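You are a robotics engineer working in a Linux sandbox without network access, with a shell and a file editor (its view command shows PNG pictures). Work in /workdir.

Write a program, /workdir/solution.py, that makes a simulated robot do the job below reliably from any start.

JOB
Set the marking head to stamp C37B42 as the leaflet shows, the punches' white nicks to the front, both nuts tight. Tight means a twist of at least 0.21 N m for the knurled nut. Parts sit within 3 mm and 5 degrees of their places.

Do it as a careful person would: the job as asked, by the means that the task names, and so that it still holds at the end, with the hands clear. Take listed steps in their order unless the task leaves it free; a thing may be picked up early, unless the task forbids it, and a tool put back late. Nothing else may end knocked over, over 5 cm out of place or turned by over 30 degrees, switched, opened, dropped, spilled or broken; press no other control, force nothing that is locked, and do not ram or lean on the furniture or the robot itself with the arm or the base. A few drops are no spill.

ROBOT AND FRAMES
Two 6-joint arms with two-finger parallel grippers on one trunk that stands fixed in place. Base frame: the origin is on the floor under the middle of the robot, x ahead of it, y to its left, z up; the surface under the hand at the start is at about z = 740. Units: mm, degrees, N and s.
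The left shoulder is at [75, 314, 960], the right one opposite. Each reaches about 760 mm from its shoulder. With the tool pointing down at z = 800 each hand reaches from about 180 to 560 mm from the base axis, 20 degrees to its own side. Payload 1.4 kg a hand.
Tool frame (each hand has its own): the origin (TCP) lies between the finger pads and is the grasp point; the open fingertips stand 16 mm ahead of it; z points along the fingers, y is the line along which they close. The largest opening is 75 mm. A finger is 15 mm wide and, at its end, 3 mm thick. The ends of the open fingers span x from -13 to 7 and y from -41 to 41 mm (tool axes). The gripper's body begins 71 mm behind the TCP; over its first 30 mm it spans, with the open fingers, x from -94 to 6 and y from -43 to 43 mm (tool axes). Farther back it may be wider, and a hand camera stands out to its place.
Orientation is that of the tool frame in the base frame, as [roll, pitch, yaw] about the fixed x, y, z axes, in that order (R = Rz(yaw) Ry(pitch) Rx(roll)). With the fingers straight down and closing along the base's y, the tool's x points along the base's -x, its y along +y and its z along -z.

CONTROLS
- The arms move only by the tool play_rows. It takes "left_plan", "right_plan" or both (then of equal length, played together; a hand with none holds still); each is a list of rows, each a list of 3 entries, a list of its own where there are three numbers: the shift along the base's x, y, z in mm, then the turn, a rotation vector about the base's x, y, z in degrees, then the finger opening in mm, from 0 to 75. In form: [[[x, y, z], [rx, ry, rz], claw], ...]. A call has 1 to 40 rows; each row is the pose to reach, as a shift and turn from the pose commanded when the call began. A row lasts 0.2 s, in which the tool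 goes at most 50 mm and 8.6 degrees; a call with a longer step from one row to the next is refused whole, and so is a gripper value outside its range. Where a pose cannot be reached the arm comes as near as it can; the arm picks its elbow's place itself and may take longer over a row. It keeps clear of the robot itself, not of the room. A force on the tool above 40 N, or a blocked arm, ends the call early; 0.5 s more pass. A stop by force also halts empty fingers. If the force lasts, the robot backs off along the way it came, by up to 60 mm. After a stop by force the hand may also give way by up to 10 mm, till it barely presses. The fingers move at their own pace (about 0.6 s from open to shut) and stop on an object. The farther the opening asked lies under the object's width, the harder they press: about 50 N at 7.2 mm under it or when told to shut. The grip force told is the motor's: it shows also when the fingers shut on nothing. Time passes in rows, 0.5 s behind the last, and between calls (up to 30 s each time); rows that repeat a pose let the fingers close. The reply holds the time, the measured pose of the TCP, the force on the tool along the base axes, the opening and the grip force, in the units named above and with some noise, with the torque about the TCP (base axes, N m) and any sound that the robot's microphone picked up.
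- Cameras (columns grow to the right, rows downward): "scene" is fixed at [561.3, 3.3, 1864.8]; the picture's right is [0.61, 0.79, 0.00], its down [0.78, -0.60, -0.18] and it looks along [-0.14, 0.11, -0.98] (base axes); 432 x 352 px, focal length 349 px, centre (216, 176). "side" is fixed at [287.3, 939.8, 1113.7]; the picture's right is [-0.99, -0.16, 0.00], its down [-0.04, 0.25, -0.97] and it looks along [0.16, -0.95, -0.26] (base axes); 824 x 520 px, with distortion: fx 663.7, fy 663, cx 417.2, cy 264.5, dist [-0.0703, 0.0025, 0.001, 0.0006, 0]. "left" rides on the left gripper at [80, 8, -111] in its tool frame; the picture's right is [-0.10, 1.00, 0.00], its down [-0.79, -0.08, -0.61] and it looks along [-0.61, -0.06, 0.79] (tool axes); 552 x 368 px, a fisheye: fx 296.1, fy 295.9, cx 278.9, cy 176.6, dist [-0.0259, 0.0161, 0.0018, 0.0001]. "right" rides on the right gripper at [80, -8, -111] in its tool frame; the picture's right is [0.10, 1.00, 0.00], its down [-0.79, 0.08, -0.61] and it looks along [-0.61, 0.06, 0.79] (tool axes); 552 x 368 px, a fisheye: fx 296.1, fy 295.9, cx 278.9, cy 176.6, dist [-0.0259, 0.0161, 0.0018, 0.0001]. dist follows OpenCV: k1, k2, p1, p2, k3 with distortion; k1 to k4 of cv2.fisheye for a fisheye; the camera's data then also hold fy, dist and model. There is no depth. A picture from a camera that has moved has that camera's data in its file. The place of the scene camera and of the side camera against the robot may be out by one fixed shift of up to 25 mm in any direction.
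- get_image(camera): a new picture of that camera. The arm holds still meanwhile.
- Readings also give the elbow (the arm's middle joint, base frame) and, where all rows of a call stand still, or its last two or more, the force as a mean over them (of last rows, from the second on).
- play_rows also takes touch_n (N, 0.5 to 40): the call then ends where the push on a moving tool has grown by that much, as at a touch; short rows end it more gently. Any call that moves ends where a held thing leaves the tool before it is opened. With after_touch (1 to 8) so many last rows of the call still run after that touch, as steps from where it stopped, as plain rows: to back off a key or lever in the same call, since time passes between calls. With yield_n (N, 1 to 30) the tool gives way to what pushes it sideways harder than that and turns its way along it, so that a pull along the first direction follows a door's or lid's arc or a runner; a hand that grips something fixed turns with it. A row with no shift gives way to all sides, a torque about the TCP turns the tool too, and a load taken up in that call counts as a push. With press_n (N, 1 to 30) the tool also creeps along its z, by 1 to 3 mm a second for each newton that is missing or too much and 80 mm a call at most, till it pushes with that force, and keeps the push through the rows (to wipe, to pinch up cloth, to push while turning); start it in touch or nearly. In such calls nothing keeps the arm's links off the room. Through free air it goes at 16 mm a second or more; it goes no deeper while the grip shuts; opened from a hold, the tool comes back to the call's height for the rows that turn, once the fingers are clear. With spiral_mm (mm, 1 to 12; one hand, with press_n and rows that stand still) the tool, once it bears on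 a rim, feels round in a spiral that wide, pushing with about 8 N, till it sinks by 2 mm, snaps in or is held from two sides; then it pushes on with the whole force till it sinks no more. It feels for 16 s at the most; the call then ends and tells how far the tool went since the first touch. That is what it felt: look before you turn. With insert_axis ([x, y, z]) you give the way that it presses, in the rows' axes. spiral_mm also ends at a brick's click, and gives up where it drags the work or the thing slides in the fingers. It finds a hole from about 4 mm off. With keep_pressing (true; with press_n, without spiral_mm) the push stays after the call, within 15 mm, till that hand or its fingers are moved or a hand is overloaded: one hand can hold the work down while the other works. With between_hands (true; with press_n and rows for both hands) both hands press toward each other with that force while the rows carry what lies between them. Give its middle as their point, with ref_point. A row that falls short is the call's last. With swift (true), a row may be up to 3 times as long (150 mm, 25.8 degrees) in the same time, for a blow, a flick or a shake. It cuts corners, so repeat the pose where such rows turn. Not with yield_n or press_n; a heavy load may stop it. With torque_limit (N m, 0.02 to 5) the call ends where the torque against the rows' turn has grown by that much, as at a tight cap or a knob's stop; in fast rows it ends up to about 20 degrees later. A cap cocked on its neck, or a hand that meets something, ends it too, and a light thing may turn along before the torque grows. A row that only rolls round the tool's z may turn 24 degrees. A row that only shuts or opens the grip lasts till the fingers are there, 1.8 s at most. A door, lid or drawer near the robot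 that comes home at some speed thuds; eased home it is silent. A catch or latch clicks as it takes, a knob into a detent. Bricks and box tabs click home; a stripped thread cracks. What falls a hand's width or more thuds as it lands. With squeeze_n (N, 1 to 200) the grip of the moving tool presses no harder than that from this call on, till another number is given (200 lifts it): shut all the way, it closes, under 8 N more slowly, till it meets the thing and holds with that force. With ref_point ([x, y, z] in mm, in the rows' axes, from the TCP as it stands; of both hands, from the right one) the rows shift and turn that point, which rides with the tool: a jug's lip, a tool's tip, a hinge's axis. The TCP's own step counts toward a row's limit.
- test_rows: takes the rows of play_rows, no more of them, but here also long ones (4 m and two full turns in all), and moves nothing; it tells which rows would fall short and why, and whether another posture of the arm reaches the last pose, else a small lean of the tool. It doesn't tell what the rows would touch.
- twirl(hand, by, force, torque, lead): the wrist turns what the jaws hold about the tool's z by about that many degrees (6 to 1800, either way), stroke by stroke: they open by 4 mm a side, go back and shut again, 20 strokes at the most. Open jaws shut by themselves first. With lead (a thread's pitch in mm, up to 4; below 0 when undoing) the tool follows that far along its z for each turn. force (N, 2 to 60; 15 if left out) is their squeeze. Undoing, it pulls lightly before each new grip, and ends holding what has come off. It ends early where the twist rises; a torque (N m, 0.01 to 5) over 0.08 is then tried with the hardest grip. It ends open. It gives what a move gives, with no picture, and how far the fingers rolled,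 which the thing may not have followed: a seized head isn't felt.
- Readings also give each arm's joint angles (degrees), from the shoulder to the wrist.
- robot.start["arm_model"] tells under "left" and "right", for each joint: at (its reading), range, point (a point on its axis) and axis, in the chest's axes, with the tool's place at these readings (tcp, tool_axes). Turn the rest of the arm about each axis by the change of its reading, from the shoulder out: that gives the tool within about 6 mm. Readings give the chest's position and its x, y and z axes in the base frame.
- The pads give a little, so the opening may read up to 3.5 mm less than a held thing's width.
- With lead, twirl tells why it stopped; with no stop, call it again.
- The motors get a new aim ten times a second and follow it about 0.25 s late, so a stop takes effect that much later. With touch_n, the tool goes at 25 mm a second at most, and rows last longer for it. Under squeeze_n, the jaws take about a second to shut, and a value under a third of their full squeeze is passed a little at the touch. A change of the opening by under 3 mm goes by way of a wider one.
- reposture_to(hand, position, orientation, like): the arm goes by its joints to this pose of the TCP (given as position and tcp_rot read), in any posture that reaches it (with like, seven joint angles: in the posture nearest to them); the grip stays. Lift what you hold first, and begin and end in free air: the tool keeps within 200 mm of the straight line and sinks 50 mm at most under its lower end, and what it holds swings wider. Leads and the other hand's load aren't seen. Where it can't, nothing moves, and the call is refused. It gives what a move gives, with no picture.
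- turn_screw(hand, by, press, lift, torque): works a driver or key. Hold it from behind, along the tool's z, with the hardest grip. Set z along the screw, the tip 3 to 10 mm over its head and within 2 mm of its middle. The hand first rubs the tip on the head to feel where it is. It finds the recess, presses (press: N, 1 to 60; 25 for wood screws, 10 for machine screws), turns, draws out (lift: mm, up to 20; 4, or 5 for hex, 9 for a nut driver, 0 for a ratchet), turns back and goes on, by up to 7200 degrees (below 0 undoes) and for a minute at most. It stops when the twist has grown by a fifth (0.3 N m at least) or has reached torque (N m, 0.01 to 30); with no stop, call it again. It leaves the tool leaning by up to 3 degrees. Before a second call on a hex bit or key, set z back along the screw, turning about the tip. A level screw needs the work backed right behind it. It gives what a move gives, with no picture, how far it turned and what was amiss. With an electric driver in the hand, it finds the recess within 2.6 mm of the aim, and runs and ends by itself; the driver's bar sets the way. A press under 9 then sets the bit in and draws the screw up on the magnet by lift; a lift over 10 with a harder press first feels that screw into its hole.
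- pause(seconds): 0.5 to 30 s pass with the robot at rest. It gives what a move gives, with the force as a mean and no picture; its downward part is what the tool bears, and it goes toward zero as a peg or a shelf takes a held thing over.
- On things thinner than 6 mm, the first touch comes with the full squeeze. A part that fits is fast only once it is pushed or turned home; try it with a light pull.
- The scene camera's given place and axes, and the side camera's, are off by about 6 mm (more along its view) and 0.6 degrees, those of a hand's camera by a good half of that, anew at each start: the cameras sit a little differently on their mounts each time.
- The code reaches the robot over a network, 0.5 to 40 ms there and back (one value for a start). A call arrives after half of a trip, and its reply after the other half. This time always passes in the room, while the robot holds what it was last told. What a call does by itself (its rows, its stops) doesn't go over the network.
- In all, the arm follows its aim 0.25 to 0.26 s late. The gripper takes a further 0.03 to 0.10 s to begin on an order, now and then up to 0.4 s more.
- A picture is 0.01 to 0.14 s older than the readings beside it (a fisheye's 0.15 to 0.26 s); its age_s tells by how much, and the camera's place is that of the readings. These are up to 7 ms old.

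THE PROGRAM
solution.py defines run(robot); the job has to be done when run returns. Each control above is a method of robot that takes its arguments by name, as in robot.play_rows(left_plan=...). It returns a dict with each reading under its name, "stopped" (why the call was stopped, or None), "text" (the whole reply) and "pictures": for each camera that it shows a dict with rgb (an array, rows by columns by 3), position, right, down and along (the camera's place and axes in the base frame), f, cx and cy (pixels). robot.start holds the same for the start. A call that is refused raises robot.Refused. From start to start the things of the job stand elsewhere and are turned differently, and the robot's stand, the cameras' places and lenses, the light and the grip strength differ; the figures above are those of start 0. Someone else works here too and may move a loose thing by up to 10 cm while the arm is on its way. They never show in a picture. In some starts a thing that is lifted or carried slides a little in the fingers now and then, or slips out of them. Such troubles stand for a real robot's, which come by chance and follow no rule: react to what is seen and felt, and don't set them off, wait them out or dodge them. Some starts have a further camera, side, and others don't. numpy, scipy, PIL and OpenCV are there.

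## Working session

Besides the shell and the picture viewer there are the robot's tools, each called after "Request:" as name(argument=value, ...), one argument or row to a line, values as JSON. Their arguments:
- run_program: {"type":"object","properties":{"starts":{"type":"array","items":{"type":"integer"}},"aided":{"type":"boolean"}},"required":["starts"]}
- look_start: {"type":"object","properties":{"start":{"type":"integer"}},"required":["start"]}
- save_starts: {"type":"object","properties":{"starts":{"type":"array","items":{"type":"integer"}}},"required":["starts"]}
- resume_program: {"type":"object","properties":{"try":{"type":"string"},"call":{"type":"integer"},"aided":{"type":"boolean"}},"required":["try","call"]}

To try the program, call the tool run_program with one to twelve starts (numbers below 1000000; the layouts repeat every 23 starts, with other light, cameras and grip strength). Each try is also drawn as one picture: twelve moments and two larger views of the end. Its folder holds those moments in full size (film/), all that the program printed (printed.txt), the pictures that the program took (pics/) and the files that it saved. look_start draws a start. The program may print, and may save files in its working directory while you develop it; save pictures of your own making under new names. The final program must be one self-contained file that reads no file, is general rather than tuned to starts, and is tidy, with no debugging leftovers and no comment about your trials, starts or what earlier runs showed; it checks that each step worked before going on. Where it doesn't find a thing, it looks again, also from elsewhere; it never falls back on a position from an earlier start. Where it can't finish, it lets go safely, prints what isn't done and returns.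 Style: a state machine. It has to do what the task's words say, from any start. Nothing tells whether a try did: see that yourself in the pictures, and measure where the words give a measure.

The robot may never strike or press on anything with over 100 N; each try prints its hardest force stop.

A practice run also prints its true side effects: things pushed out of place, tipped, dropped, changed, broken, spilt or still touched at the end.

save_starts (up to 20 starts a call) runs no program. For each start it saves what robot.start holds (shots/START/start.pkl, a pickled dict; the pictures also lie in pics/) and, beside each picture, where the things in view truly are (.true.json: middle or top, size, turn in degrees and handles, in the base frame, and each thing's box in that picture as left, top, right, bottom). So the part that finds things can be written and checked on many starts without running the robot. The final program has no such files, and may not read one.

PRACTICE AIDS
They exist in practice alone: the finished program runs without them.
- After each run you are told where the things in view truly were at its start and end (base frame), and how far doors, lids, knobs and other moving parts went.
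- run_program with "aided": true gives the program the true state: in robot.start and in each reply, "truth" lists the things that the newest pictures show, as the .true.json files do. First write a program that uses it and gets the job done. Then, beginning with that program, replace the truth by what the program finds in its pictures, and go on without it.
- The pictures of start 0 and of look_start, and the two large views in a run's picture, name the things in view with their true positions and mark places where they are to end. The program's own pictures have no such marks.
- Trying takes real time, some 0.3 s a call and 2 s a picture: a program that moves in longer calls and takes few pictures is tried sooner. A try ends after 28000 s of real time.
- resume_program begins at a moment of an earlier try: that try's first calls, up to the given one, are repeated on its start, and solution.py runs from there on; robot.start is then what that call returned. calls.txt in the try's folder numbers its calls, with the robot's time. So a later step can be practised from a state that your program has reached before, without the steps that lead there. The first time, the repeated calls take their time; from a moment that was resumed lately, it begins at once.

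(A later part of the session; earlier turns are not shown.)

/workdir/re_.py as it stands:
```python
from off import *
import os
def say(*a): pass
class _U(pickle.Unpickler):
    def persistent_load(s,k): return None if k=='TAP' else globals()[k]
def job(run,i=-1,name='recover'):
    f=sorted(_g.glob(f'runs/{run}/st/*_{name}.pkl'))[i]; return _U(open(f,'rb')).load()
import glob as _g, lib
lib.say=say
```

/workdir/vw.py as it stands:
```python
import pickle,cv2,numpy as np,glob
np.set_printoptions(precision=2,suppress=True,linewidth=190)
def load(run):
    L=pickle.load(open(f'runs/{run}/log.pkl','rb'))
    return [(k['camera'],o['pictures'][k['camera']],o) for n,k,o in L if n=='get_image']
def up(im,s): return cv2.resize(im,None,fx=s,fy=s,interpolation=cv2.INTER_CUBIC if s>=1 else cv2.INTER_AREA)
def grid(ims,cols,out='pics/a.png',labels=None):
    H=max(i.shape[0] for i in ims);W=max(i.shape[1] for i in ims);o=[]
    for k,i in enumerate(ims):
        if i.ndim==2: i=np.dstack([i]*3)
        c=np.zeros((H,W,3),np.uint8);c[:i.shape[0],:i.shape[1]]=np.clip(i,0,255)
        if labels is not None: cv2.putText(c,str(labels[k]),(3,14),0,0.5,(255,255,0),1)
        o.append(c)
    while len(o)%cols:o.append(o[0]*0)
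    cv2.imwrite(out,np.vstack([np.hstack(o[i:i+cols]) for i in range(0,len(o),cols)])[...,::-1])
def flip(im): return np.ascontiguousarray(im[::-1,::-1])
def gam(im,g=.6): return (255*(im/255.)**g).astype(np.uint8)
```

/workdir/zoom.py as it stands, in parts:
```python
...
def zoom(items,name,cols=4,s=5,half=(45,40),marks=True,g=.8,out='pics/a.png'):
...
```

```bash
cd /workdir && cat src/c_parts.py; cat fall_test.py rp.py ed.py zoom.py
```

```text
# --------------------------------------------------------------- the parts
# A part's frame lies in the middle of its underside, x along its length to the
# robot's right, y away from the robot. Models take the camera's place in that frame.

CODE = 'C37B42'
TABLE = 740.0
HEAD_TOP = 65.9
POCKET_DEPTH = 20.0
POCKETS = [shift((2.5 - i) * 19.6, 0, HEAD_TOP) for i in range(len(CODE))]  # from right to left
STUDS = [shift(82, 0, HEAD_TOP), shift(-82, 0, HEAD_TOP)]
STUD_HEIGHT = 33.2
BLOCK_DEPTH = 12.0
BLOCK_PLACES = [shift(x, y, 8) for y in (-26, 26) for x in span(80, 40)]
REST_HEIGHT = 14.0
SLEEVE_HEIGHT, PLATE_HEIGHT, NUT_HEIGHT, COLLAR_HEIGHT = 16.0, 8.0, 14.6, 5.8
LEAFLET_LEAN = turn(0, 60)
SIDE_WALL = 620.0  # from the bolted head to the bench's right end


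def unhidden(edges, kind, eye, pose=np.eye(4)):
    hidden = [solid.hides(eye, edges.points) for solid in solids_of(kind, pose)]
    return edges[~np.any(hidden, axis=0)]


def head_model(eye, filled=0):
    parts = [box_edges(98, 26, 34.4, HEAD_TOP, (24, 8, 4), ANY, eye),
             box_edges(74.3, 60, 0, 11.6, (14, 12, 2), BLUE, eye)]
    parts += [rectangle(8.4, 10.4, 0, (4, 4), DARK).moved(pocket) for pocket in POCKETS[filled:]]
    parts += [flanks(4, 0, 29, 8, ANY, eye - place_of(stud)).moved(stud) for stud in STUDS]
    return unhidden(joined(parts), 'head', eye)


def block_model(eye):
    return joined([box_edges(105, 55, 0, 20, (24, 12, 3), YELLOW, eye)]
                  + [rectangle(10, 12, BLOCK_DEPTH, (4, 3), DARK).moved(place) for place in BLOCK_PLACES])


def punch_model(eye, crease=0.4):
    return box_edges(8, 10, 0, 42, (6, 7, 14), DARK, eye, crease)


def punch_with_nick(eye, crease=0.4):
    nick = [line((-7, -10, z), (7, -10, z), 5, inward, LIGHT) for z, inward in ((35.4, EZ), (38.2, -EZ))]
    return joined([punch_model(eye, crease)] + (nick if unit(eye)[1] < -0.3 else []))


def punch_front(eye):
    """Without the die's end, which is dark against the fingers."""
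    edges = punch_with_nick(eye, crease=0)
    return edges[edges.points[:, 2] < 39]


def plate_model(eye):
    return joined([box_edges(98, 24, 0, PLATE_HEIGHT, (30, 8, 1), YELLOW, eye, crease=0.3),
                   rectangle(58.8, 12, PLATE_HEIGHT, (20, 4), ANY)]
                  + [circle(4.5, PLATE_HEIGHT, 12, DARK).moved(shift(x, 0, 0)) for x in (-82, 82)])


def ring_model(eye, radius, bore, low, high, bevel, tint):
    parts = [flanks(radius, low, high - bevel, int(high - low) // 3 + 2, tint, eye)]
    for z, facing in ((high, eye[2] > high), (low, eye[2] < low)):
        size = radius - bevel * facing
        rim = circle(size, z, 36, tint)
        near = rim.inward @ unit(eye * [1, 1, 0]) < 0
        parts += [rim[~near], circle(size, z, 36, ANY, 0.5)[near], circle(bore, z, 14, DARK)] if facing else [rim[near]]
    return joined(parts)


def sleeve_model(eye):
    return ring_model(eye, 11, 4.4, 0, SLEEVE_HEIGHT, 0, RED)


def nut_model(eye):
    """The collar's far side does not show against the knurled disc."""
    knurl = ring_model(eye, 14.7, 4.25, COLLAR_HEIGHT, NUT_HEIGHT, 1.0, ANY)
    collar = ring_model(eye, 8, 4.1, 0, COLLAR_HEIGHT, 0, ANY)
    rays = collar.points - eye
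    on_disc = norm(eye[:2] + rays[:, :2] * (COLLAR_HEIGHT - eye[2]) / rays[:, 2:]) < 14
    blends = (eye[2] < 0) & on_disc & (collar.inward @ unit(eye * [1, 1, 0]) > -0.3) & (collar.tint == ANY)
    return unhidden(joined([knurl, collar[~blends]]), 'nut', eye)


def leaflet_model(eye):
    return rectangle(210, 150, 0, (50, 36), LIGHT).moved(LEAFLET_LEAN @ shift(0, 150, 0))


MODELS = {'head': head_model, 'block': block_model, 'punch': punch_model, 'plate': plate_model,
          'sleeve': sleeve_model, 'nut': nut_model, 'leaflet': leaflet_model}


def solids_of(kind, pose):
    if kind == 'head':
        return ([Solid(pose, 98, 26, 34.4, HEAD_TOP), Solid(pose, 74.3, 60, 0, 11.6), Solid(pose, 22, 22, 0, 40, True)]
                + [Solid(pose @ stud, 4, 4, -2, STUD_HEIGHT, True) for stud in STUDS]
                + [Solid(pose @ shift(SIDE_WALL + 300, 0, 0), 300, 900, -100, 900)])
    if kind == 'rest':
        return [Solid(pose, 74, 6, 0, 8)] + [Solid(pose @ shift(x, 0, 0), 6, 36, 0, REST_HEIGHT) for x in (-68, 68)]
    if kind == 'leaflet':
        return [Solid(pose @ LEAFLET_LEAN @ shift(0, 150, 0), 210, 150, -40, 0),
                Solid(pose @ shift(0, 100, 0), 210, 100, -10, 3)]
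    if kind == 'nut':
        return [Solid(pose, 14.7, 14.7, COLLAR_HEIGHT, NUT_HEIGHT, True), Solid(pose, 7.5, 7.5, 0, 7, True)]
    sizes = {'block': (105, 55, 0, 20), 'punch': (8, 10, 0, 43), 'plate': (98, 24, 0, PLATE_HEIGHT),
             'sleeve': (11, 11, 0, SLEEVE_HEIGHT, True)}
    return [Solid(pose, *sizes[kind])]


@functools.cache
def corners_of(kind):
    box = lattice((-1, 1), (-1, 1), (-1, 1))
    drum = np.vstack(apply(turn(2, np.arange(0, 360, 45)), lattice([1], [0], (-1, 1))))
    return np.vstack([apply(solid.pose, solid.half * (drum if solid.rounded else box))
                      for solid in solids_of(kind, np.eye(4))[:1 if kind == 'head' else None]])


def middle_of(kind, pose):
    return apply(pose, corners_of(kind)[:16]).mean(-2)


def rested(kind, pose):
    """The pose(s) shifted so that the part's middle lies over the origin, and its lowest point at z = 0."""
    offset = middle_of(kind, pose)
    offset[..., 2] = apply(pose, corners_of(kind))[..., 2].min(-1)
    return shift(-offset) @ pose


def squared(kind, pose):
    """The pose laid flat on the side that is nearly down; a sleeve and the plate are alike both ways up."""
    if kind in ('sleeve', 'plate') and pose[2, 2] < 0:
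        pose = pose @ shift(2 * middle_of(kind, np.eye(4))) @ turn(0, 180)
    if kind in ('sleeve', 'nut'):
        pose = pose @ turn(2, np.degrees(np.arctan2(pose[2, 1], pose[2, 0])))
    axis = np.abs(pose[2, :3]).argmax()
    tilt = np.degrees(np.cross(pose[:3, axis] * np.sign(pose[2, axis]), EZ))
    middle = shift(middle_of(kind, pose))
    return middle @ pose_of(np.r_[0, 0, 0, tilt]) @ inverse(middle) @ pose if norm(tilt) < (3 if kind == 'plate' else 12) else pose


def attitudes(kind):
    """The ways in which a fallen part may come to lie, as far as its outline tells them apart."""
    half, full = turn(2, np.arange(0, 180, 15)), turn(2, np.arange(0, 360, 15))
    if kind == 'punch':
        flat = rested(kind, np.vstack([half, half @ turn(0, 90), half @ turn(1, 90)]))
        askew = rested(kind, np.vstack([half, full @ turn(0, 20), full @ turn(0, 60), full @ turn(1, 50)]))
        return np.vstack([flat, shift(0, 0, -9) @ askew])  # askew: with one end in a pocket
    return rested(kind, {'sleeve': np.vstack([turn(0, [0]), half @ turn(0, 90)]),
                         'nut': np.vstack([turn(0, [0, 180]), full @ turn(0, 90)]),
                         'plate': turn(2, np.arange(0, 180, 4))}[kind])


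# --------------------------------------------------- finding parts on the bench

BENCH_X, BENCH_Y = (220, 860), (-620, 540)


def lying(kind, x, y, yaw=-90.0):
    return shift(x, y, TABLE + REST_HEIGHT * (kind == 'plate')) @ turn(2, yaw)


class BenchMap:
    """A view spread out on the bench, with its colours as log ratios to the bench's own."""

    def __init__(self, view, height, step, solids):
        self.step = step
        self.xs, self.ys = np.arange(*BENCH_X, step), np.arange(*BENCH_Y, step)
        seen = [view.shows(lattice(self.xs, [y], [TABLE + height]), solids) for y in self.ys[::2]]
        self.seen = np.repeat(seen, 2, axis=0)[:len(self.ys)]
        colour = np.log(view.flat(np.float32(view.rgb), shift(0, 0, TABLE + height), self.xs, self.ys) + 12)
        greenish = self.seen & (2 * colour[..., 1] - colour[..., 0] - colour[..., 2] > 0.06)
        colour -= np.median(colour[greenish] if greenish.any() else colour.reshape(-1, 3), axis=0)
        self.light = colour.mean(2)
        self.red, self.blue = colour[..., 0] - colour[..., 1], colour[..., 2] - colour[..., 1]

    def response(self, image, inside, around):
        return cv2.filter2D(np.float32(image), -1, np.float32(inside / inside.sum() - around / around.sum()))

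    def bar_response(self, image, half_x, half_y, yaw):
        x, y = np.meshgrid(*[span(135, self.step)] * 2)
        local = np.abs(np.stack([x, y], -1) @ turn(2, yaw)[:2, :2])
        beyond = (local - [half_x, half_y]).max(-1)
        return self.response(image * self.seen, beyond < 0, (beyond > 3) & (beyond < 15))

    def disc_response(self, image, inner, outer):
        radius = np.hypot(*np.meshgrid(*[span(max(inner + outer), self.step)] * 2))
        return self.response(image, *((radius >= low) & (radius <= high) for low, high in (inner, outer)))

    def roundness(self, reach):
        """The share of the contrast around each place that depends only on the distance from it."""
        radius = np.hypot(*np.meshgrid(*[span(reach, self.step)] * 2))
        colour, disc = np.float32(np.dstack([self.light, self.red, self.blue])), radius < reach

        def mean(image, area):
            return cv2.filter2D(image, -1, np.float32(area / area.sum()))

        rings = [disc & (radius // 3 == k) for k in range(reach // 3)]
        level = mean(colour, disc) ** 2
        explained = sum(ring.sum() / disc.sum() * mean(colour, ring) ** 2 for ring in rings) - level
        return explained.sum(2) / ((mean(colour ** 2, disc) - level).sum(2) + 0.002)

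    def peaks(self, response, least, apart, count):
        response = np.where(self.seen, response, -np.inf)
        for _ in range(count):
            row, column = np.unravel_index(response.argmax(), response.shape)
            if response[row, column] < least:
                return
            yield row, column
            response[np.hypot(self.ys[:, None] - self.ys[row], self.xs - self.xs[column]) < apart] = -np.inf


def ramp(values, low, high):
    return np.clip((values - low) / (high - low), 0, 1)


LYING_SPREAD = (15, 15, 0.5, 0.2, 0.2, 8)


def spot_leaflet(view):
    fit = view.search(leaflet_model, lying('leaflet', 780, -30),
                      lattice(span(140, 10), span(300, 12), [0], [0], [0], span(24, 3)), LYING_SPREAD, tries=8)
    return fit.pose if fit.good(0.4, 40) else None


def spot_bar(view, kind, solids):
    """The pose of the head, the block or the plate anywhere on the bench, or None."""
    bench = BenchMap(view, 18, 4, solids)
    if kind == 'head':
        image, half = ramp(bench.blue, 0.12, 0.3), (80, 64)
    elif kind == 'block':
        image, half = ramp(bench.red, 0.12, 0.28) * (bench.blue < 0.1), (105, 55)
    else:
        image, half = ramp(bench.red - bench.blue, 0.2, 0.7) * ramp(-bench.blue, 0.05, 0.3), (98, 24)
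    yaws = np.arange(-175, 0, 10)
    responses = np.array([bench.bar_response(image, *half, yaw) for yaw in yaws])
    nudges = lattice(span(24, 4), span(24, 4), [0], [0], [0], span(24 if kind == 'head' else 9, 3))
    best, best_merit = None, 0.0
    for row, column in bench.peaks(responses.max(0), 0.1, 70, 3):
        guess = lying(kind, bench.xs[column], bench.ys[row], yaws[responses[:, row, column].argmax()])
        fit = view.search(MODELS[kind], guess, nudges, LYING_SPREAD, solids, blur=1.5)
        merit = fit.share * responses[:, row, column].max()
        if fit.good(0.35, 40) and merit > best_merit:
            best, best_merit = upright(fit.pose), merit
    return best


def spot_small(view, kind, solids):
    """The poses of what looks like punches, sleeves or nuts anywhere on the bench, the likeliest first."""
    bench = BenchMap(view, 13, 2, solids)
    bare = cv2.blur(np.float32(np.hypot(bench.red, bench.blue) < 0.09), (31, 31))
    if kind == 'punch':
        dark = bench.disc_response(ramp(-bench.light, 0.05, 0.6) * bench.seen, (0, 10), (30, 38))
        response, least = dark * bench.roundness(36), 0.06
    elif kind == 'sleeve':
        redness = ramp(bench.red + np.minimum(bench.blue, 0), 0.15, 0.6)
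        response, least = bench.disc_response(redness, (0, 10), (17, 24)), 0.15
    else:
        grey = bench.disc_response((bench.red + bench.blue).clip(-0.3, 0.3), (0, 13), (19, 26))
        plain = cv2.blur(np.abs(bench.red - bench.blue), (11, 11)) < 0.25
        hole = bench.disc_response(bench.light, (7, 11), (0, 3.5))
        response, least = np.sqrt(grey.clip(0) * hole.clip(0, 0.5)) * plain * bench.roundness(21), 0.03
    return [lying(kind, bench.xs[column], bench.ys[row])
            for row, column in bench.peaks(response * ramp(bare, 0.08, 0.36), least, 24, 4)]


def spot(view, kind, solids):
    """The poses at which a view shows things of a kind, the likeliest first."""
    if kind in ('punch', 'sleeve', 'nut'):
        return spot_small(view, kind, solids)
    pose = spot_leaflet(view) if kind == 'leaflet' else spot_bar(view, kind, solids)
    return [] if pose is None else [pose]


# ------------------------------------------------------------ reading punches

SIGNS = '1234578BCH'
LABEL = shift(0, -10, 27.9) @ turn(0, 90)  # on a punch's front, below the nick
DIE = shift(0, 0, 43) @ np.diag([-1.1, 1.4, 1, 1])  # on its top: larger, and mirrored
PUNCH_FLIPS = shift(0, 0, 21) @ np.array([np.eye(4), turn(0, 180), turn(1, 180), turn(2, 180)]) @ shift(0, 0, -21)
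LABEL_MARKS = np.array([[-3, -5, 0], [3, -5, 0], [0, 5, 0]], float)
# The signs that OpenCV's font draws otherwise than the punches bear them.
STROKES = {'1': [(1, 3), (7, 0), (7, 20), (0, 20), (13, 20)],
           '3': [(1, 4), (3, 1), (7, 0), (11, 1), (12, 5), (10, 9), (6, 10), (11, 11), (13, 15), (11, 19), (7, 20),
                 (3, 19), (1, 16)],
           '4': [(11, 20), (11, 0), (9, 0), (0, 15), (14, 15)]}


@functools.cache
def sign_template(sign):
    """A sign in bold strokes, two pixels to the mm."""
    canvas = np.zeros((160, 160), np.uint8)
    if sign in STROKES:
        cv2.polylines(canvas, [20 + 4 * np.array(STROKES[sign], np.int32)], False, 255, 17)
    else:
        cv2.putText(canvas, sign, (20, 130), cv2.FONT_HERSHEY_SIMPLEX, 4, 255, 18)
    x, y, width, height = cv2.boundingRect(canvas)
    size = 22 if sign.isalpha() else 20 if sign == '4' else 18, 25
    strokes = cv2.resize(np.float32(canvas[y:y + height, x:x + width]), size, interpolation=cv2.INTER_AREA)
    return cv2.GaussianBlur(np.pad(strokes, 1), (0, 0), 1.2, borderType=cv2.BORDER_CONSTANT)


def faces(view, face, solids):
    """Whether a view shows a punch's face well enough to read it."""
    slant = face[:3, 2] @ unit(place_of(view.pose) - place_of(face))
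    return slant > 0.3 and view.shows(apply(face, LABEL_MARKS), solids).all()


def sign_scores(view, face, solids, signs=SIGNS):
    """How much a punch's face looks like each of the signs; all 0 where it is hidden."""
    if not faces(view, face, solids):
        return np.zeros(len(signs))
    patch = view.flat(np.float32(view.rgb.min(2)), face, span(8, 0.5), -span(9, 0.5))
    scores = [cv2.matchTemplate(patch, sign_template(sign), cv2.TM_CCOEFF_NORMED).max() for sign in signs]
    return np.array(scores) * min(np.log(patch[6:-6, 6:-6] + 10).std() / 0.12, 1)


def marking(view, face, solids):
    """From 1 where a punch's face bears white strokes to -1 where it is blank; 0 where it is hidden."""
    if not faces(view, face, solids):
        return 0.0
    patch = view.flat(view.lab, face, span(4.5, 0.5), span(5.5, 0.5))[..., 0]
    return np.clip(patch.std() / (patch.mean() + 20) / 0.05 - 2, -1, 1)


def way_round(views, poses, sign, solids):
    """Of the ways in which a punch can fill one of the outlines, the one that its nick, label and die bear out.

    Gives that fit, and its lead over the best one in another attitude.
    """
    fits = [fit_together(views, punch_with_nick, pose @ flip, solids)
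            for pose in poses for flip in PUNCH_FLIPS]
    merits = np.array([fit.share for fit in fits])
    for k, fit in enumerate(fits):
        sights = [(view, fit.pose @ face, solids) for view in views for face in (LABEL, DIE)]
        merits[k] += 0.15 * np.mean([marking(*sight) for sight in sights])
        merits[k] += 0.2 * ramp(max(sign_scores(*sight, sign)[0] for sight in sights), 0.6, 0.9)
    best = fits[merits.argmax()]
    rivals = [norm(between(best.pose, fit.pose)[3:]) > 45 for fit in fits]
    say('flips', merits.argmax(), best.share, merits.max(), merits[rivals].max())  # DEV
    return Fit(best.pose, merits.max(), best.count), merits.max() - merits[rivals].max()

from plan_test import *
rng=np.random.default_rng(int(sys.argv[1]))
for it in range(int(sys.argv[2])):
    i=int(rng.integers(23));j=make(i);j.head.seen=True
    mode=sys.argv[3] if len(sys.argv)>3 else rng.choice(['pocket','block','bench','bench','sleeve','nut','nut','head'])
    name=mode if mode in('sleeve','nut','plate') else 'punch '+CODE[rng.integers(6)]
    p=[t for t in j.things if t.name==name][0];j.steps=[s for s in STEPS if s[0]==name][:1];on=p.on
    yaw=turn(2,rng.uniform(0,360));att=turn(0,rng.choice([90,90,90,180]))@turn(2,90*rng.integers(4))
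    if mode=='pocket': p.pose=p.pose@shift(0,8,21)@turn(0,-67)@shift(0,0,-22)
    elif mode=='head': p.pose=j.head.pose@j.steps[0][1]@shift(0,8,30)@turn(0,rng.choice([-90,90]))@shift(0,0,-22);on=j.head
    else:
        for _ in range(1000):
            yaw=turn(2,rng.uniform(0,360))
            if mode=='plate': att=np.eye(4);j.lift_off(p)
            c=p.middle()+rng.normal(size=3)*20 if mode=='block' else p.middle()+rng.uniform()*(j.head.middle()-p.middle())+rng.normal(size=3)*40
            pose=shift(c[0],c[1],760 if mode=='block' else 740)@rested(p.kind,yaw@att)
            pts=np.vstack([apply(pose,corners_of(p.kind)),middle_of(p.kind,pose)])
            if min(s.distance(pts).min() for s in j.solids(p))>-.1: break
        p.pose=pose if mode=='block' else squared(p.kind,pose);on=on if mode=='block' else None
    p.on=on;p.seen=True;j.last_handled=p;j.setbacks=[np.eye(4)]
    h=f'{i} {mode} {p.middle().round()} t{lean_of(p.pose):.0f} ax{np.degrees(np.arctan2(p.pose[1,2],p.pose[0,2])):.0f}';t0=time.time()
    print(h,go(j)[:260],round(time.time()-t0),flush=True)
"replay: real Arm.picture on logged pictures"
from re_ import *
import functools
lib.FITS=[[0]*7]; lib._note=lambda *a:None
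@functools.cache
def logof(run): return pickle.load(open(f'runs/{run}/log.pkl','rb'))
class Rep:
    def __init__(s,run,n): s.run,s.n=run,n; s.L={l[0]:l for l in logof(run)[0]}
    def pause(s,seconds): return s.L[s.n-1][3]
    def get_image(s,camera):
        o=s.L[s.n][3];p=dict(o['pictures'][camera]);p['rgb']=cv2.imread(f'runs/{s.run}/v/{s.n}.png')[...,::-1];return {'pictures':{camera:p}}
def state(run,n,name='*'):
    f=[f for f in sorted(_g.glob(f'runs/{run}/st/*_{name}.pkl')) if int(os.path.basename(f)[:4])<n][-1]
    return _U(open(f,'rb')).load()
def pic(j,run,n):
    r=Rep(run,n);arm=j.arms[list(SIDE).index(r.L[n][2]['camera'])];arm.robot=r;return arm,arm.picture(),r.L[n][3].get('truth')
import glob as _g
from re_ import _U
def sub(f,a,b):
    f={'a':'src/a_geom.py','b':'src/b_vision.py','c':'src/c_parts.py','d':'src/d_arm.py','e':'src/e_cell.py','f':'src/f_job.py'}.get(f,f)
    s=open(f).read(); assert s.count(a)==1,(f,s.count(a),a); open(f,'w').write(s.replace(a,b))

def cut(f,a,b,new):
    f={'a':'src/a_geom.py','b':'src/b_vision.py','c':'src/c_parts.py','d':'src/d_arm.py','e':'src/e_cell.py','f':'src/f_job.py'}.get(f,f);s=open(f).read();assert s.count(a)==1,a;i=s.index(a);j=s.index(b,i) if b else len(s);open(f,'w').write(s[:i]+new+s[j:])
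from vw import *
def zoom(items,name,cols=4,s=5,half=(45,40),marks=True,g=.8,out='pics/a.png'):
    ims=[];cache={}
    for r,n in items:
        if r not in cache: cache[r]=pickle.load(open(f'runs/{r}/log.pkl','rb'))[1]
        f=[f for f in cache[r] if f[0]==n and name in f[1]][-1]
        c=f[6].mean(0)
        for m in ([0,1] if marks==2 else [marks]):
            M=np.array([[-s,0,s*(c[0]+half[0])],[0,-s,s*(c[1]+half[1])]],float)
            im=gam(cv2.warpAffine(cv2.imread(f'runs/{r}/v/{n}.png')[...,::-1],M,(int(2*s*half[0]),int(2*s*half[1])),flags=cv2.INTER_CUBIC),g).copy()
            if m:
                for u in f[6]: cv2.circle(im,tuple(np.int32((M@np.r_[u,1])*16).tolist()),16,(255,0,255),-1,cv2.LINE_AA,4)
            ims.append(im)
    grid(ims,cols,out,labels=[f'{r[9:]}:{n}' for r,n in items for _ in range(2 if marks==2 else 1)])
```

```bash
cd /workdir && grep -n "sleeve" runs/026_start32/dev.txt | cut -c1-220 | head -50; echo; awk '$1>=250 && $1<=300' runs/026_start31/dev.txt | cut -c1-220; cat plan_test.py
```

```text
110:302 591s locate sleeve 30 0.97 82 [3.7 8.1 -3.2 -0.31 0.19 0.01]
112:302 591s locate sleeve 15 0.9 82 [1.9 8.0 -2.3 0.18 -0.01 -0]
113:302 591s plan sleeve right detour lean 48.0 from top 48.0 merit 2.8 [707.7 -133.8 736.8] 22 18
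114:306 597s locate sleeve 18 0.98 82 [-1.7 -0.35 1.9 -0.25 0.15 0.01]
115:310 603s locate sleeve 5 0.57 54 [3.4 0.59 0.27 -0.39 -0.21 -0.01]
116:313 606s locate sleeve 5 0.7 55 [-1.7 -0.35 0.07 -0.35 -0.42 0.04]
118:316 618s DROP sleeve [620.4 -31.8 842.6]
121:332 654s make_out sleeve 3 0.99 234 0.99 [693.5 1.3 746.2] 1.2 -0.01
122:332 654s plan sleeve right detour lean 54.0 from top 54.0 merit 1.8 [693.5 1.3 738.2] 22 18
123:336 662s locate sleeve 18 1.0 82 [1.0 1.8 -0.15 -0.19 0.41 0]
124:341 670s locate sleeve 5 0.39 71 [0.1 -5.1 0.96 -0.78 0.51 -0]
125:341 670s PRINT Setback: the sleeve is not where it was.
127:348 689s locate sleeve 30 0.99 82 [4.1 -2.4 -2.5 -0.37 -0.33 0.01]
128:348 689s plan sleeve right detour lean 54.0 from top 54.0 merit 1.5 [698.7 0.67 735.6] 22 18
129:353 706s locate sleeve 18 0.98 82 [-4.0 2.7 2.6 -0.58 0.45 0.01]
130:357 712s locate sleeve 5 0.42 82 [-1.3 -0.98 0.42 -0.19 0.6 0.01]
131:357 712s PRINT Setback: the sleeve is not where it was.
133:364 732s locate sleeve 30 1.0 82 [4.1 -2.2 -2.3 -0.1 -0.24 0.01]
134:364 732s plan sleeve right detour lean 54.0 from top 54.0 merit 1.2 [698.8 1.2 735.9] 22 18
135:369 748s locate sleeve 18 0.96 82 [-3.7 1.7 2.5 -0.32 0.74 0]
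136:373 754s locate sleeve 5 0.41 73 [-1.3 -0.74 0.54 -0.03 0.22 0]
137:373 754s PRINT Setback: the sleeve is not where it was.
139:380 773s locate sleeve 30 1.0 82 [3.7 -1.1 -3.1 -0.26 -0.5 0.01]
140:380 773s plan sleeve right detour lean 54.0 from top 54.0 merit 0.89 [698.8 1.9 735.3] 22 18
141:385 789s locate sleeve 18 0.97 82 [-4.5 0.94 3.3 -0.36 0.66 0.01]
142:392 801s locate sleeve 5 0.39 73 [-0.29 -1.1 0.49 -0.27 0.14 -0]
143:392 801s PRINT Setback: the sleeve is not where it was.
145:399 820s locate sleeve 30 1.0 82 [4.6 -1.5 -2.3 -0.11 -0.43 0]
146:399 820s plan sleeve right detour lean 54.0 from top 54.0 merit 0.59 [699.0 1.3 736.4] 22 18
147:404 837s locate sleeve 18 0.96 82 [-4.3 2.0 2.1 -0.52 0.44 -0]
148:408 842s locate sleeve 5 0.4 73 [-1.6 -1.9 0.33 -0.18 0.86 0.02]
149:408 842s PRINT Setback: the sleeve is not where it was.
151:415 862s locate sleeve 30 0.97 82 [3.7 -2.2 -2.5 -0.24 -0.38 0.01]
152:415 862s plan sleeve right detour lean 54.0 from top 54.0 merit 0.29 [698.4 1.1 736.0] 22 18
153:420 878s locate sleeve 18 0.99 82 [-3.8 1.4 2.6 -0.29 0.44 0]
154:425 886s locate sleeve 5 0.49 73 [-0.96 -0.64 0.24 -0.26 0.61 0.01]
155:425 886s PRINT Setback: the sleeve is not where it was.
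157:432 906s locate sleeve 30 1.0 82 [4.1 -1.5 -2.9 -0.05 -0.45 0]
158:432 906s plan sleeve right detour lean 54.0 from top 54.0 merit -0.01 [698.7 0.99 735.7] 22 18
159:437 922s locate sleeve 18 0.92 82 [-3.6 1.6 3.2 -0.21 0.39 0]
160:444 933s locate sleeve 5 0.38 73 [-1 -0.39 0.06 -0.19 0.29 0.01]
161:444 933s PRINT Setback: the sleeve is not where it was.
163:451 953s locate sleeve 30 0.99 82 [3.0 -1.7 -3.1 -0.12 -0.33 0]
164:451 953s plan sleeve right detour lean 54.0 from top 54.0 merit 1.6 [698.1 0.89 735.9] 22 18
165:456 969s locate sleeve 18 0.93 82 [-3.2 2.9 2.4 -0.25 0.34 0.02]
166:460 975s locate sleeve 5 0.71 54 [5.1 -2.4 1.0 -0.46 0.42 -0.01]
167:465 982s locate sleeve 5 0.71 41 [-7.3 7.4 -2.0 -1.0 1.5 -0.02]
168:469 987s locate sleeve 5 0.53 30 [4.5 -2.7 4.4 -0.17 -0.35 0.03]
169:469 987s PRINT Setback: the sleeve is not where it was.
171:476 1006s locate sleeve 30 0.99 82 [4.9 -10.0 -2.3 -0.1 0.03 -0]

251 432s locate sleeve 5 0.96 82 [-1.7 0.41 1.1 -0.09 0.27 -0.01]
252 433s take [0.96 82] [587.3 113.7 736.4] error [1.2 0.29 -1.2 -0.09 0.03 0] gap 20.8
257 442s look [0.86 147] part 0.94 47 [-0.03 0.16 0.14 -0.09 -0.01 0] rel [-0.32 -0.12 56.3 -0.85 -0.32 0.12]
260 446s look [0.83 145] part 0.94 47 [0.06 0 -0.03 -0.05 0.01 0] rel [-0.01 -0.5 42.0 -0.32 -0.09 0.03]
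261 449s feel 0 0 [0.36 -1.7 28.2 -0.32 -0.28 -0.16] depth 5.0 
262 453s in 21.1 
266 459s look [0.86 146] part 0.98 47 [0.01 0.03 -0.01 -0.08 -0.01 0] rel [-0.48 -1.1 39.4 -0.36 0.02 0.1]
267 462s feel 0 0 [0.53 -1.6 29.0 -0.33 0.05 0.11] depth 4.2 
268 466s in 3.8 
271 470s look [0.81 144] part 0.96 47 [0.12 -0 -0.05 -0.03 0.06 -0] rel [0.97 -0.49 41.6 0.06 0.09 0.06]
272 474s feel 0 0 [0.17 -1.7 28.2 -0.47 -0.13 -0.14] depth 5.0 
273 477s in 4.1 
276 481s look [0.83 145] part 0.95 47 [-0.06 0.05 0.01 -0.07 -0.02 -0] rel [-0.01 -0.22 38.6 -0.29 -0.18 -0.03]
277 485s feel 0 0 [0.52 -1.3 28.0 -0.12 -0.32 -0.07] depth 5.2 
278 488s in 20.9 
281 492s look [0.86 144] part 0.98 47 [-0.02 0.03 -0.01 -0.07 -0.03 0] rel [0.11 -0.48 40.5 0.01 -0.06 0.14]
282 496s feel 0 0 [0.39 -1.6 28.3 -0.34 -0.06 -0.15] depth 4.9 
283 499s in 21.3 
286 503s look [0.85 145] part 0.96 47 [0.05 0.01 -0.02 -0.06 -0.01 0] rel [-0.43 -0.2 42.9 -0.19 0.06 0.02]
287 507s feel 0 0 [0.24 -1.3 29.1 -0.34 -0.09 0.06] depth 4.1 
288 511s in 21.4 
288 511s PRINT Setback: the sleeve does not go in.
288 511s TRUTH [[[506.0 -82.0 814.0] -4.0 0] [[506.0 82.0 838.0] -126.0 2]]
293 523s look [0.9 101] part 0.93 47 [-0.05 -0 -0.06 -0.04 -0.03 0] rel 
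293 523s aside [359.9 0.04 737.8] tilt 0.53 yaw -130.0 tool lean 24.0
296 534s TRUTH before [[[506.0 -82.0 814.0] -4.0 0] [[357.0 -8.0 748.0] -128.0 0]] mine [361.6 -2.7 746.7] 0.31
298 538s TRUTH after [[[506.0 -82.0 814.0] -4.0 0] [[357.0 -8.0 748.0] -128.0 0]]
"offline kinematic walk through the planner: no robot, perfect knowledge"
from re_ import *
import sys,time
G=lib.__dict__
LOG=[]
def say(*a):
    if a[0] in('plan','aside'): LOG.append(a)
G['say']=say;G['FITS']=[[0]*7]
class FArm(Arm):
    def play(s,path,tremor=0,torque=0,opening=None):
        s.aim=s.q=np.asarray(path)[-1]
        if opening is not None: s.opening=s.gap=opening if opening else J.width-1
    def take_command(s): pass
class FJob(Job):
    def keep_eye_on(s,u): pass
    def look_in_hand(s): pass
    def confirm(s,t):
        next(s.viewpoints(t)); 
        if t.fallen: t.pose=settle(t)
        t.seen=True;t.fallen=False;return True
    def insert(s): s.arm.glide(s.over(0,0,s.how.release)); return s.release
    def check(s):
        if s.part.kind=='nut': a,g,f,l=s.best_stroke(); LOG.append(('screw',a.hand,f-l))
        return s.tick_off
def settle(t):
    p=t.pose;tilt=lean_of(p)
    if t.kind=='sleeve' and tilt>90: p=p@shift(0,0,16)@turn(0,180);tilt=180-tilt
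    lim={'punch':(20,160),'sleeve':(53,127),'nut':(78,110),'plate':(80,100)}[t.kind]
    to=0 if tilt<lim[0] else 90 if tilt<lim[1] else 180
    ax=unit(np.cross(EZ,p[:3,2]));m=middle_of(t.kind,p)
    return squared(t.kind,shift(m[0],m[1],740)@rested(t.kind,pose_of(np.r_[0,0,0,ax*(to-tilt)])@p))
def make(i):
    global J
    r=R0(start(i));r.Refused=KeyError;J=j=FJob(r);j.arms=[FArm(r,h) for h in SIDE];j.arm=j.arms[0]
    for a in j.arms: a.mount=shift(80,8*SIDE[a.hand],-111)
    T=truth(i);N={t['name']:t for t in T};b=(np.array(N['letter b punch']['centre'])+N['figure three punch']['centre'])[:2]/2
    j.head=Thing('head',true_head(f'start{i}'));blk=Thing('block',lying('block',*b,N['letter b punch']['yaw']))
    L=pickle.load(open('scene.pkl','rb'))[i]['leaflet'];pl=Thing('plate',lying('plate',*N['stripper plate']['centre'][:2],N['stripper plate']['yaw']))
    j.things=[j.head,blk,Thing('leaflet',lying('leaflet',*L)),pl,Thing('rest',pl.pose@shift(0,0,-14),on=pl)]
    for sg,p in zip('78BCH12345',BLOCK_PLACES): t=Thing('punch',blk.pose@p,on=blk);t.name='punch '+sg;j.things.append(t)
    for t in T:
        for k in('sleeve','nut'):
            if k in t['name']: j.things.append(Thing(k,lying(k,*t['centre'][:2])))
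    j.scene_shift=np.ones(3);LOG.clear();return j
def text():
    o=''
    for a in LOG:
        if a[0]=='plan': o+=f" {a[1][-1] if 'punch' in a[1] else a[1][:2]}:{a[2][0]}{'' if a[3]=='direct' else '~'}{a[5]:.0f}"+('!' if a[3]=='direct' and min(a[8],a[9])<.4 else '')
        elif a[0]=='aside': o+=f">({a[1][0]:.0f},{a[1][1]:.0f},t{a[3]:.0f})"
        else: o+=f"[{a[1][0]}{a[2]:.0f}]"
    return o
def go(j):
    G['print']=lambda s: LOG.append(('screw',' ',0)) or (ERR.append(s) if 'is set' not in s and s not in ERR else 0)
    ERR.clear();j.work(j.find);return text().replace('[ 0]','')+' '+' '.join(ERR)[:150]
ERR=[]
if __name__=='__main__':
    for i in range(int(sys.argv[1]),int(sys.argv[2])): t0=time.time();print(i,go(make(i)),round(time.time()-t0))
```

```bash
cd /workdir && python -c "
from zoom import *
zoom([('026_start32',341),('026_start32',357)],'sleeve',marks=2,s=4,half=(60,50))"
```

```text
(no output)
```

View /workdir/pics/a.png

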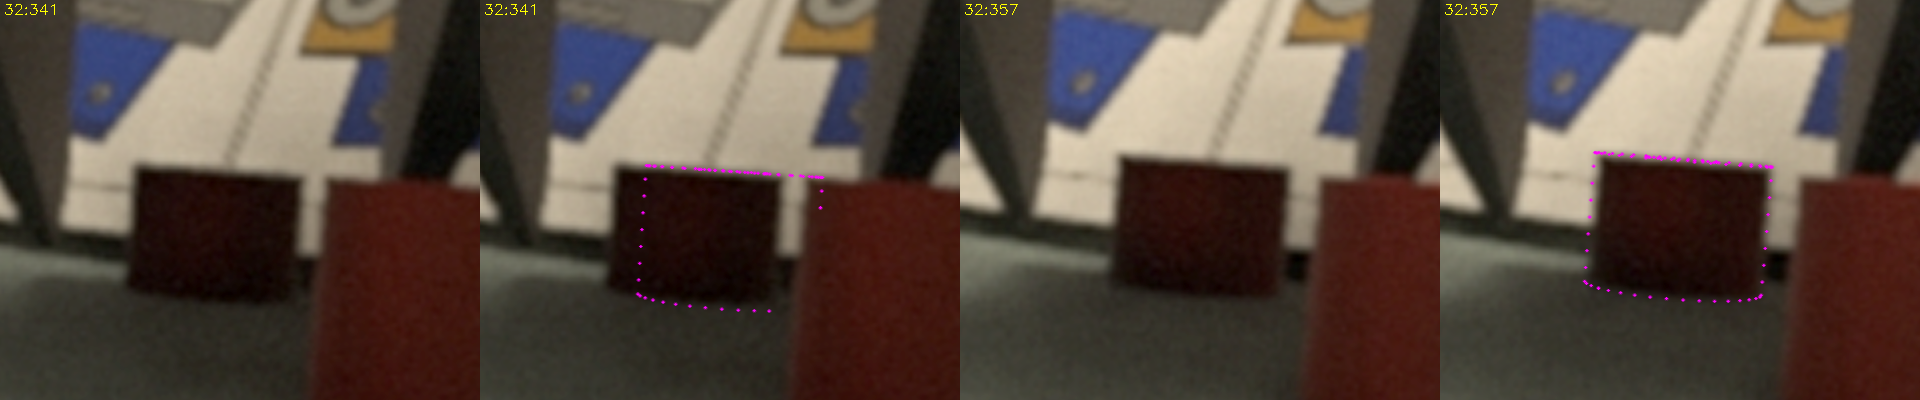

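```bash
cd /workdir && python -c "
from vw import *
ims=[gam(cv2.imread(f'runs/026_start32/v/{n}.png')[...,::-1][::-1,::-1],.8) for n in (336,341,460,465)]
grid(ims,2,'pics/a.png')"; sed -n 171,200p runs/026_start32/dev.txt | cut -c1-200
```

```text
476 1006s locate sleeve 30 0.99 82 [4.9 -10.0 -2.3 -0.1 0.03 -0]
476 1006s plan sleeve right detour lean 54.0 from top 54.0 merit 1.4 [697.5 -1.2 735.1] 22 18
481 1023s locate sleeve 18 1.0 82 [-2.9 5.6 3.2 0 0.24 0]
486 1031s locate sleeve 5 0.76 54 [-1.2 1.2 0.49 -0.44 0.72 0]
487 1032s take [0.76 54] [693.4 5.5 738.7] error [-0.06 2.2 -0.58 -0.11 -0.1 -0.19] gap 19.3
492 1048s look [0.83 146] part 0.64 50 [-0.04 0.05 0.26 -0 -0.08 -0] rel 
492 1048s aside [359.7 29.7 739.6] tilt 3.0 yaw -130.0 tool lean 51.0
495 1059s TRUTH before [[[643.0 -61.0 748.0] -61.0 0] [[369.0 30.0 748.0] 162.0 178]] mine [362.5 32.8 748.8] 1.9
497 1063s TRUTH after [[[643.0 -61.0 748.0] -61.0 0] [[370.0 31.0 748.0] 162.0 180]]
511 1095s make_out sleeve 3 0.89 246 0.89 [362.7 33.1 748.3] 1.2 -130.0
511 1095s plan sleeve right direct lean 21.0 0 merit 1 0.98 [362.7 33.1 740.3] 50 40
515 1103s locate sleeve 18 0.97 82 [0.41 -0.24 -1.0 0.08 0.97 0.02]
521 1113s locate sleeve 5 0.88 82 [-0.14 1.0 0.59 -0.07 0.29 0]
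522 1114s take [0.88 82] [362.9 33.9 739.9] error [-0.76 0.37 -1.7 0.05 0.08 -0.04] gap 19.6
527 1123s look [0.85 156] part 0.85 41 [-0 0.23 0.28 -0.1 -0.01 -0] rel [0.54 1.3 57.9 -0.38 0.11 -0.45]
530 1127s look [0.86 157] part 0.88 41 [0.02 0.05 0.04 -0.03 0 -0] rel [-0.48 -0.31 39.0 -0.11 0.23 -0.08]
531 1130s feel 0 0 [0.21 -0.59 29.0 -0.23 0.1 -0.24] depth 4.2 
532 1134s in 20.9 
535 1138s look [0.84 157] part 0.92 41 [-0.01 0.02 0.02 -0.04 -0 -0] rel [-0.82 -0.48 41.1 -0.18 0.36 -0.04]
536 1142s feel 0 0 [0.35 -0.66 30.0 -0.13 -0.06 -0.19] depth 3.2 
537 1146s in 20.9 
540 1149s look [0.85 157] part 0.95 41 [0.04 0.01 -0 -0.04 0.02 0] rel [-0.58 0.08 38.9 0.04 -0.06 -0.34]
541 1153s feel 0 0 [-0.13 -0.75 28.7 -0.18 -0.01 0.09] depth 4.5 
542 1157s in 21.0 
545 1160s look [0.86 155] part 0.95 41 [-0.04 0.01 0 -0.02 -0.02 -0] rel [-0.68 0.81 42.1 0.26 0.24 0.07]
546 1164s feel 0 0 [0.04 -0.61 28.5 -0.09 0.04 -0.06] depth 4.7 
547 1168s in 21.1 
550 1172s look [0.86 157] part 0.96 41 [-0.01 -0 -0.02 -0.03 -0 0] rel [-0.46 0.06 40.0 -0.09 -0.06 0.05]
551 1176s feel 0 0 [0.26 -0.66 30.1 -0.05 -0.03 -0.24] depth 3.1 
552 1179s in 20.9 
```

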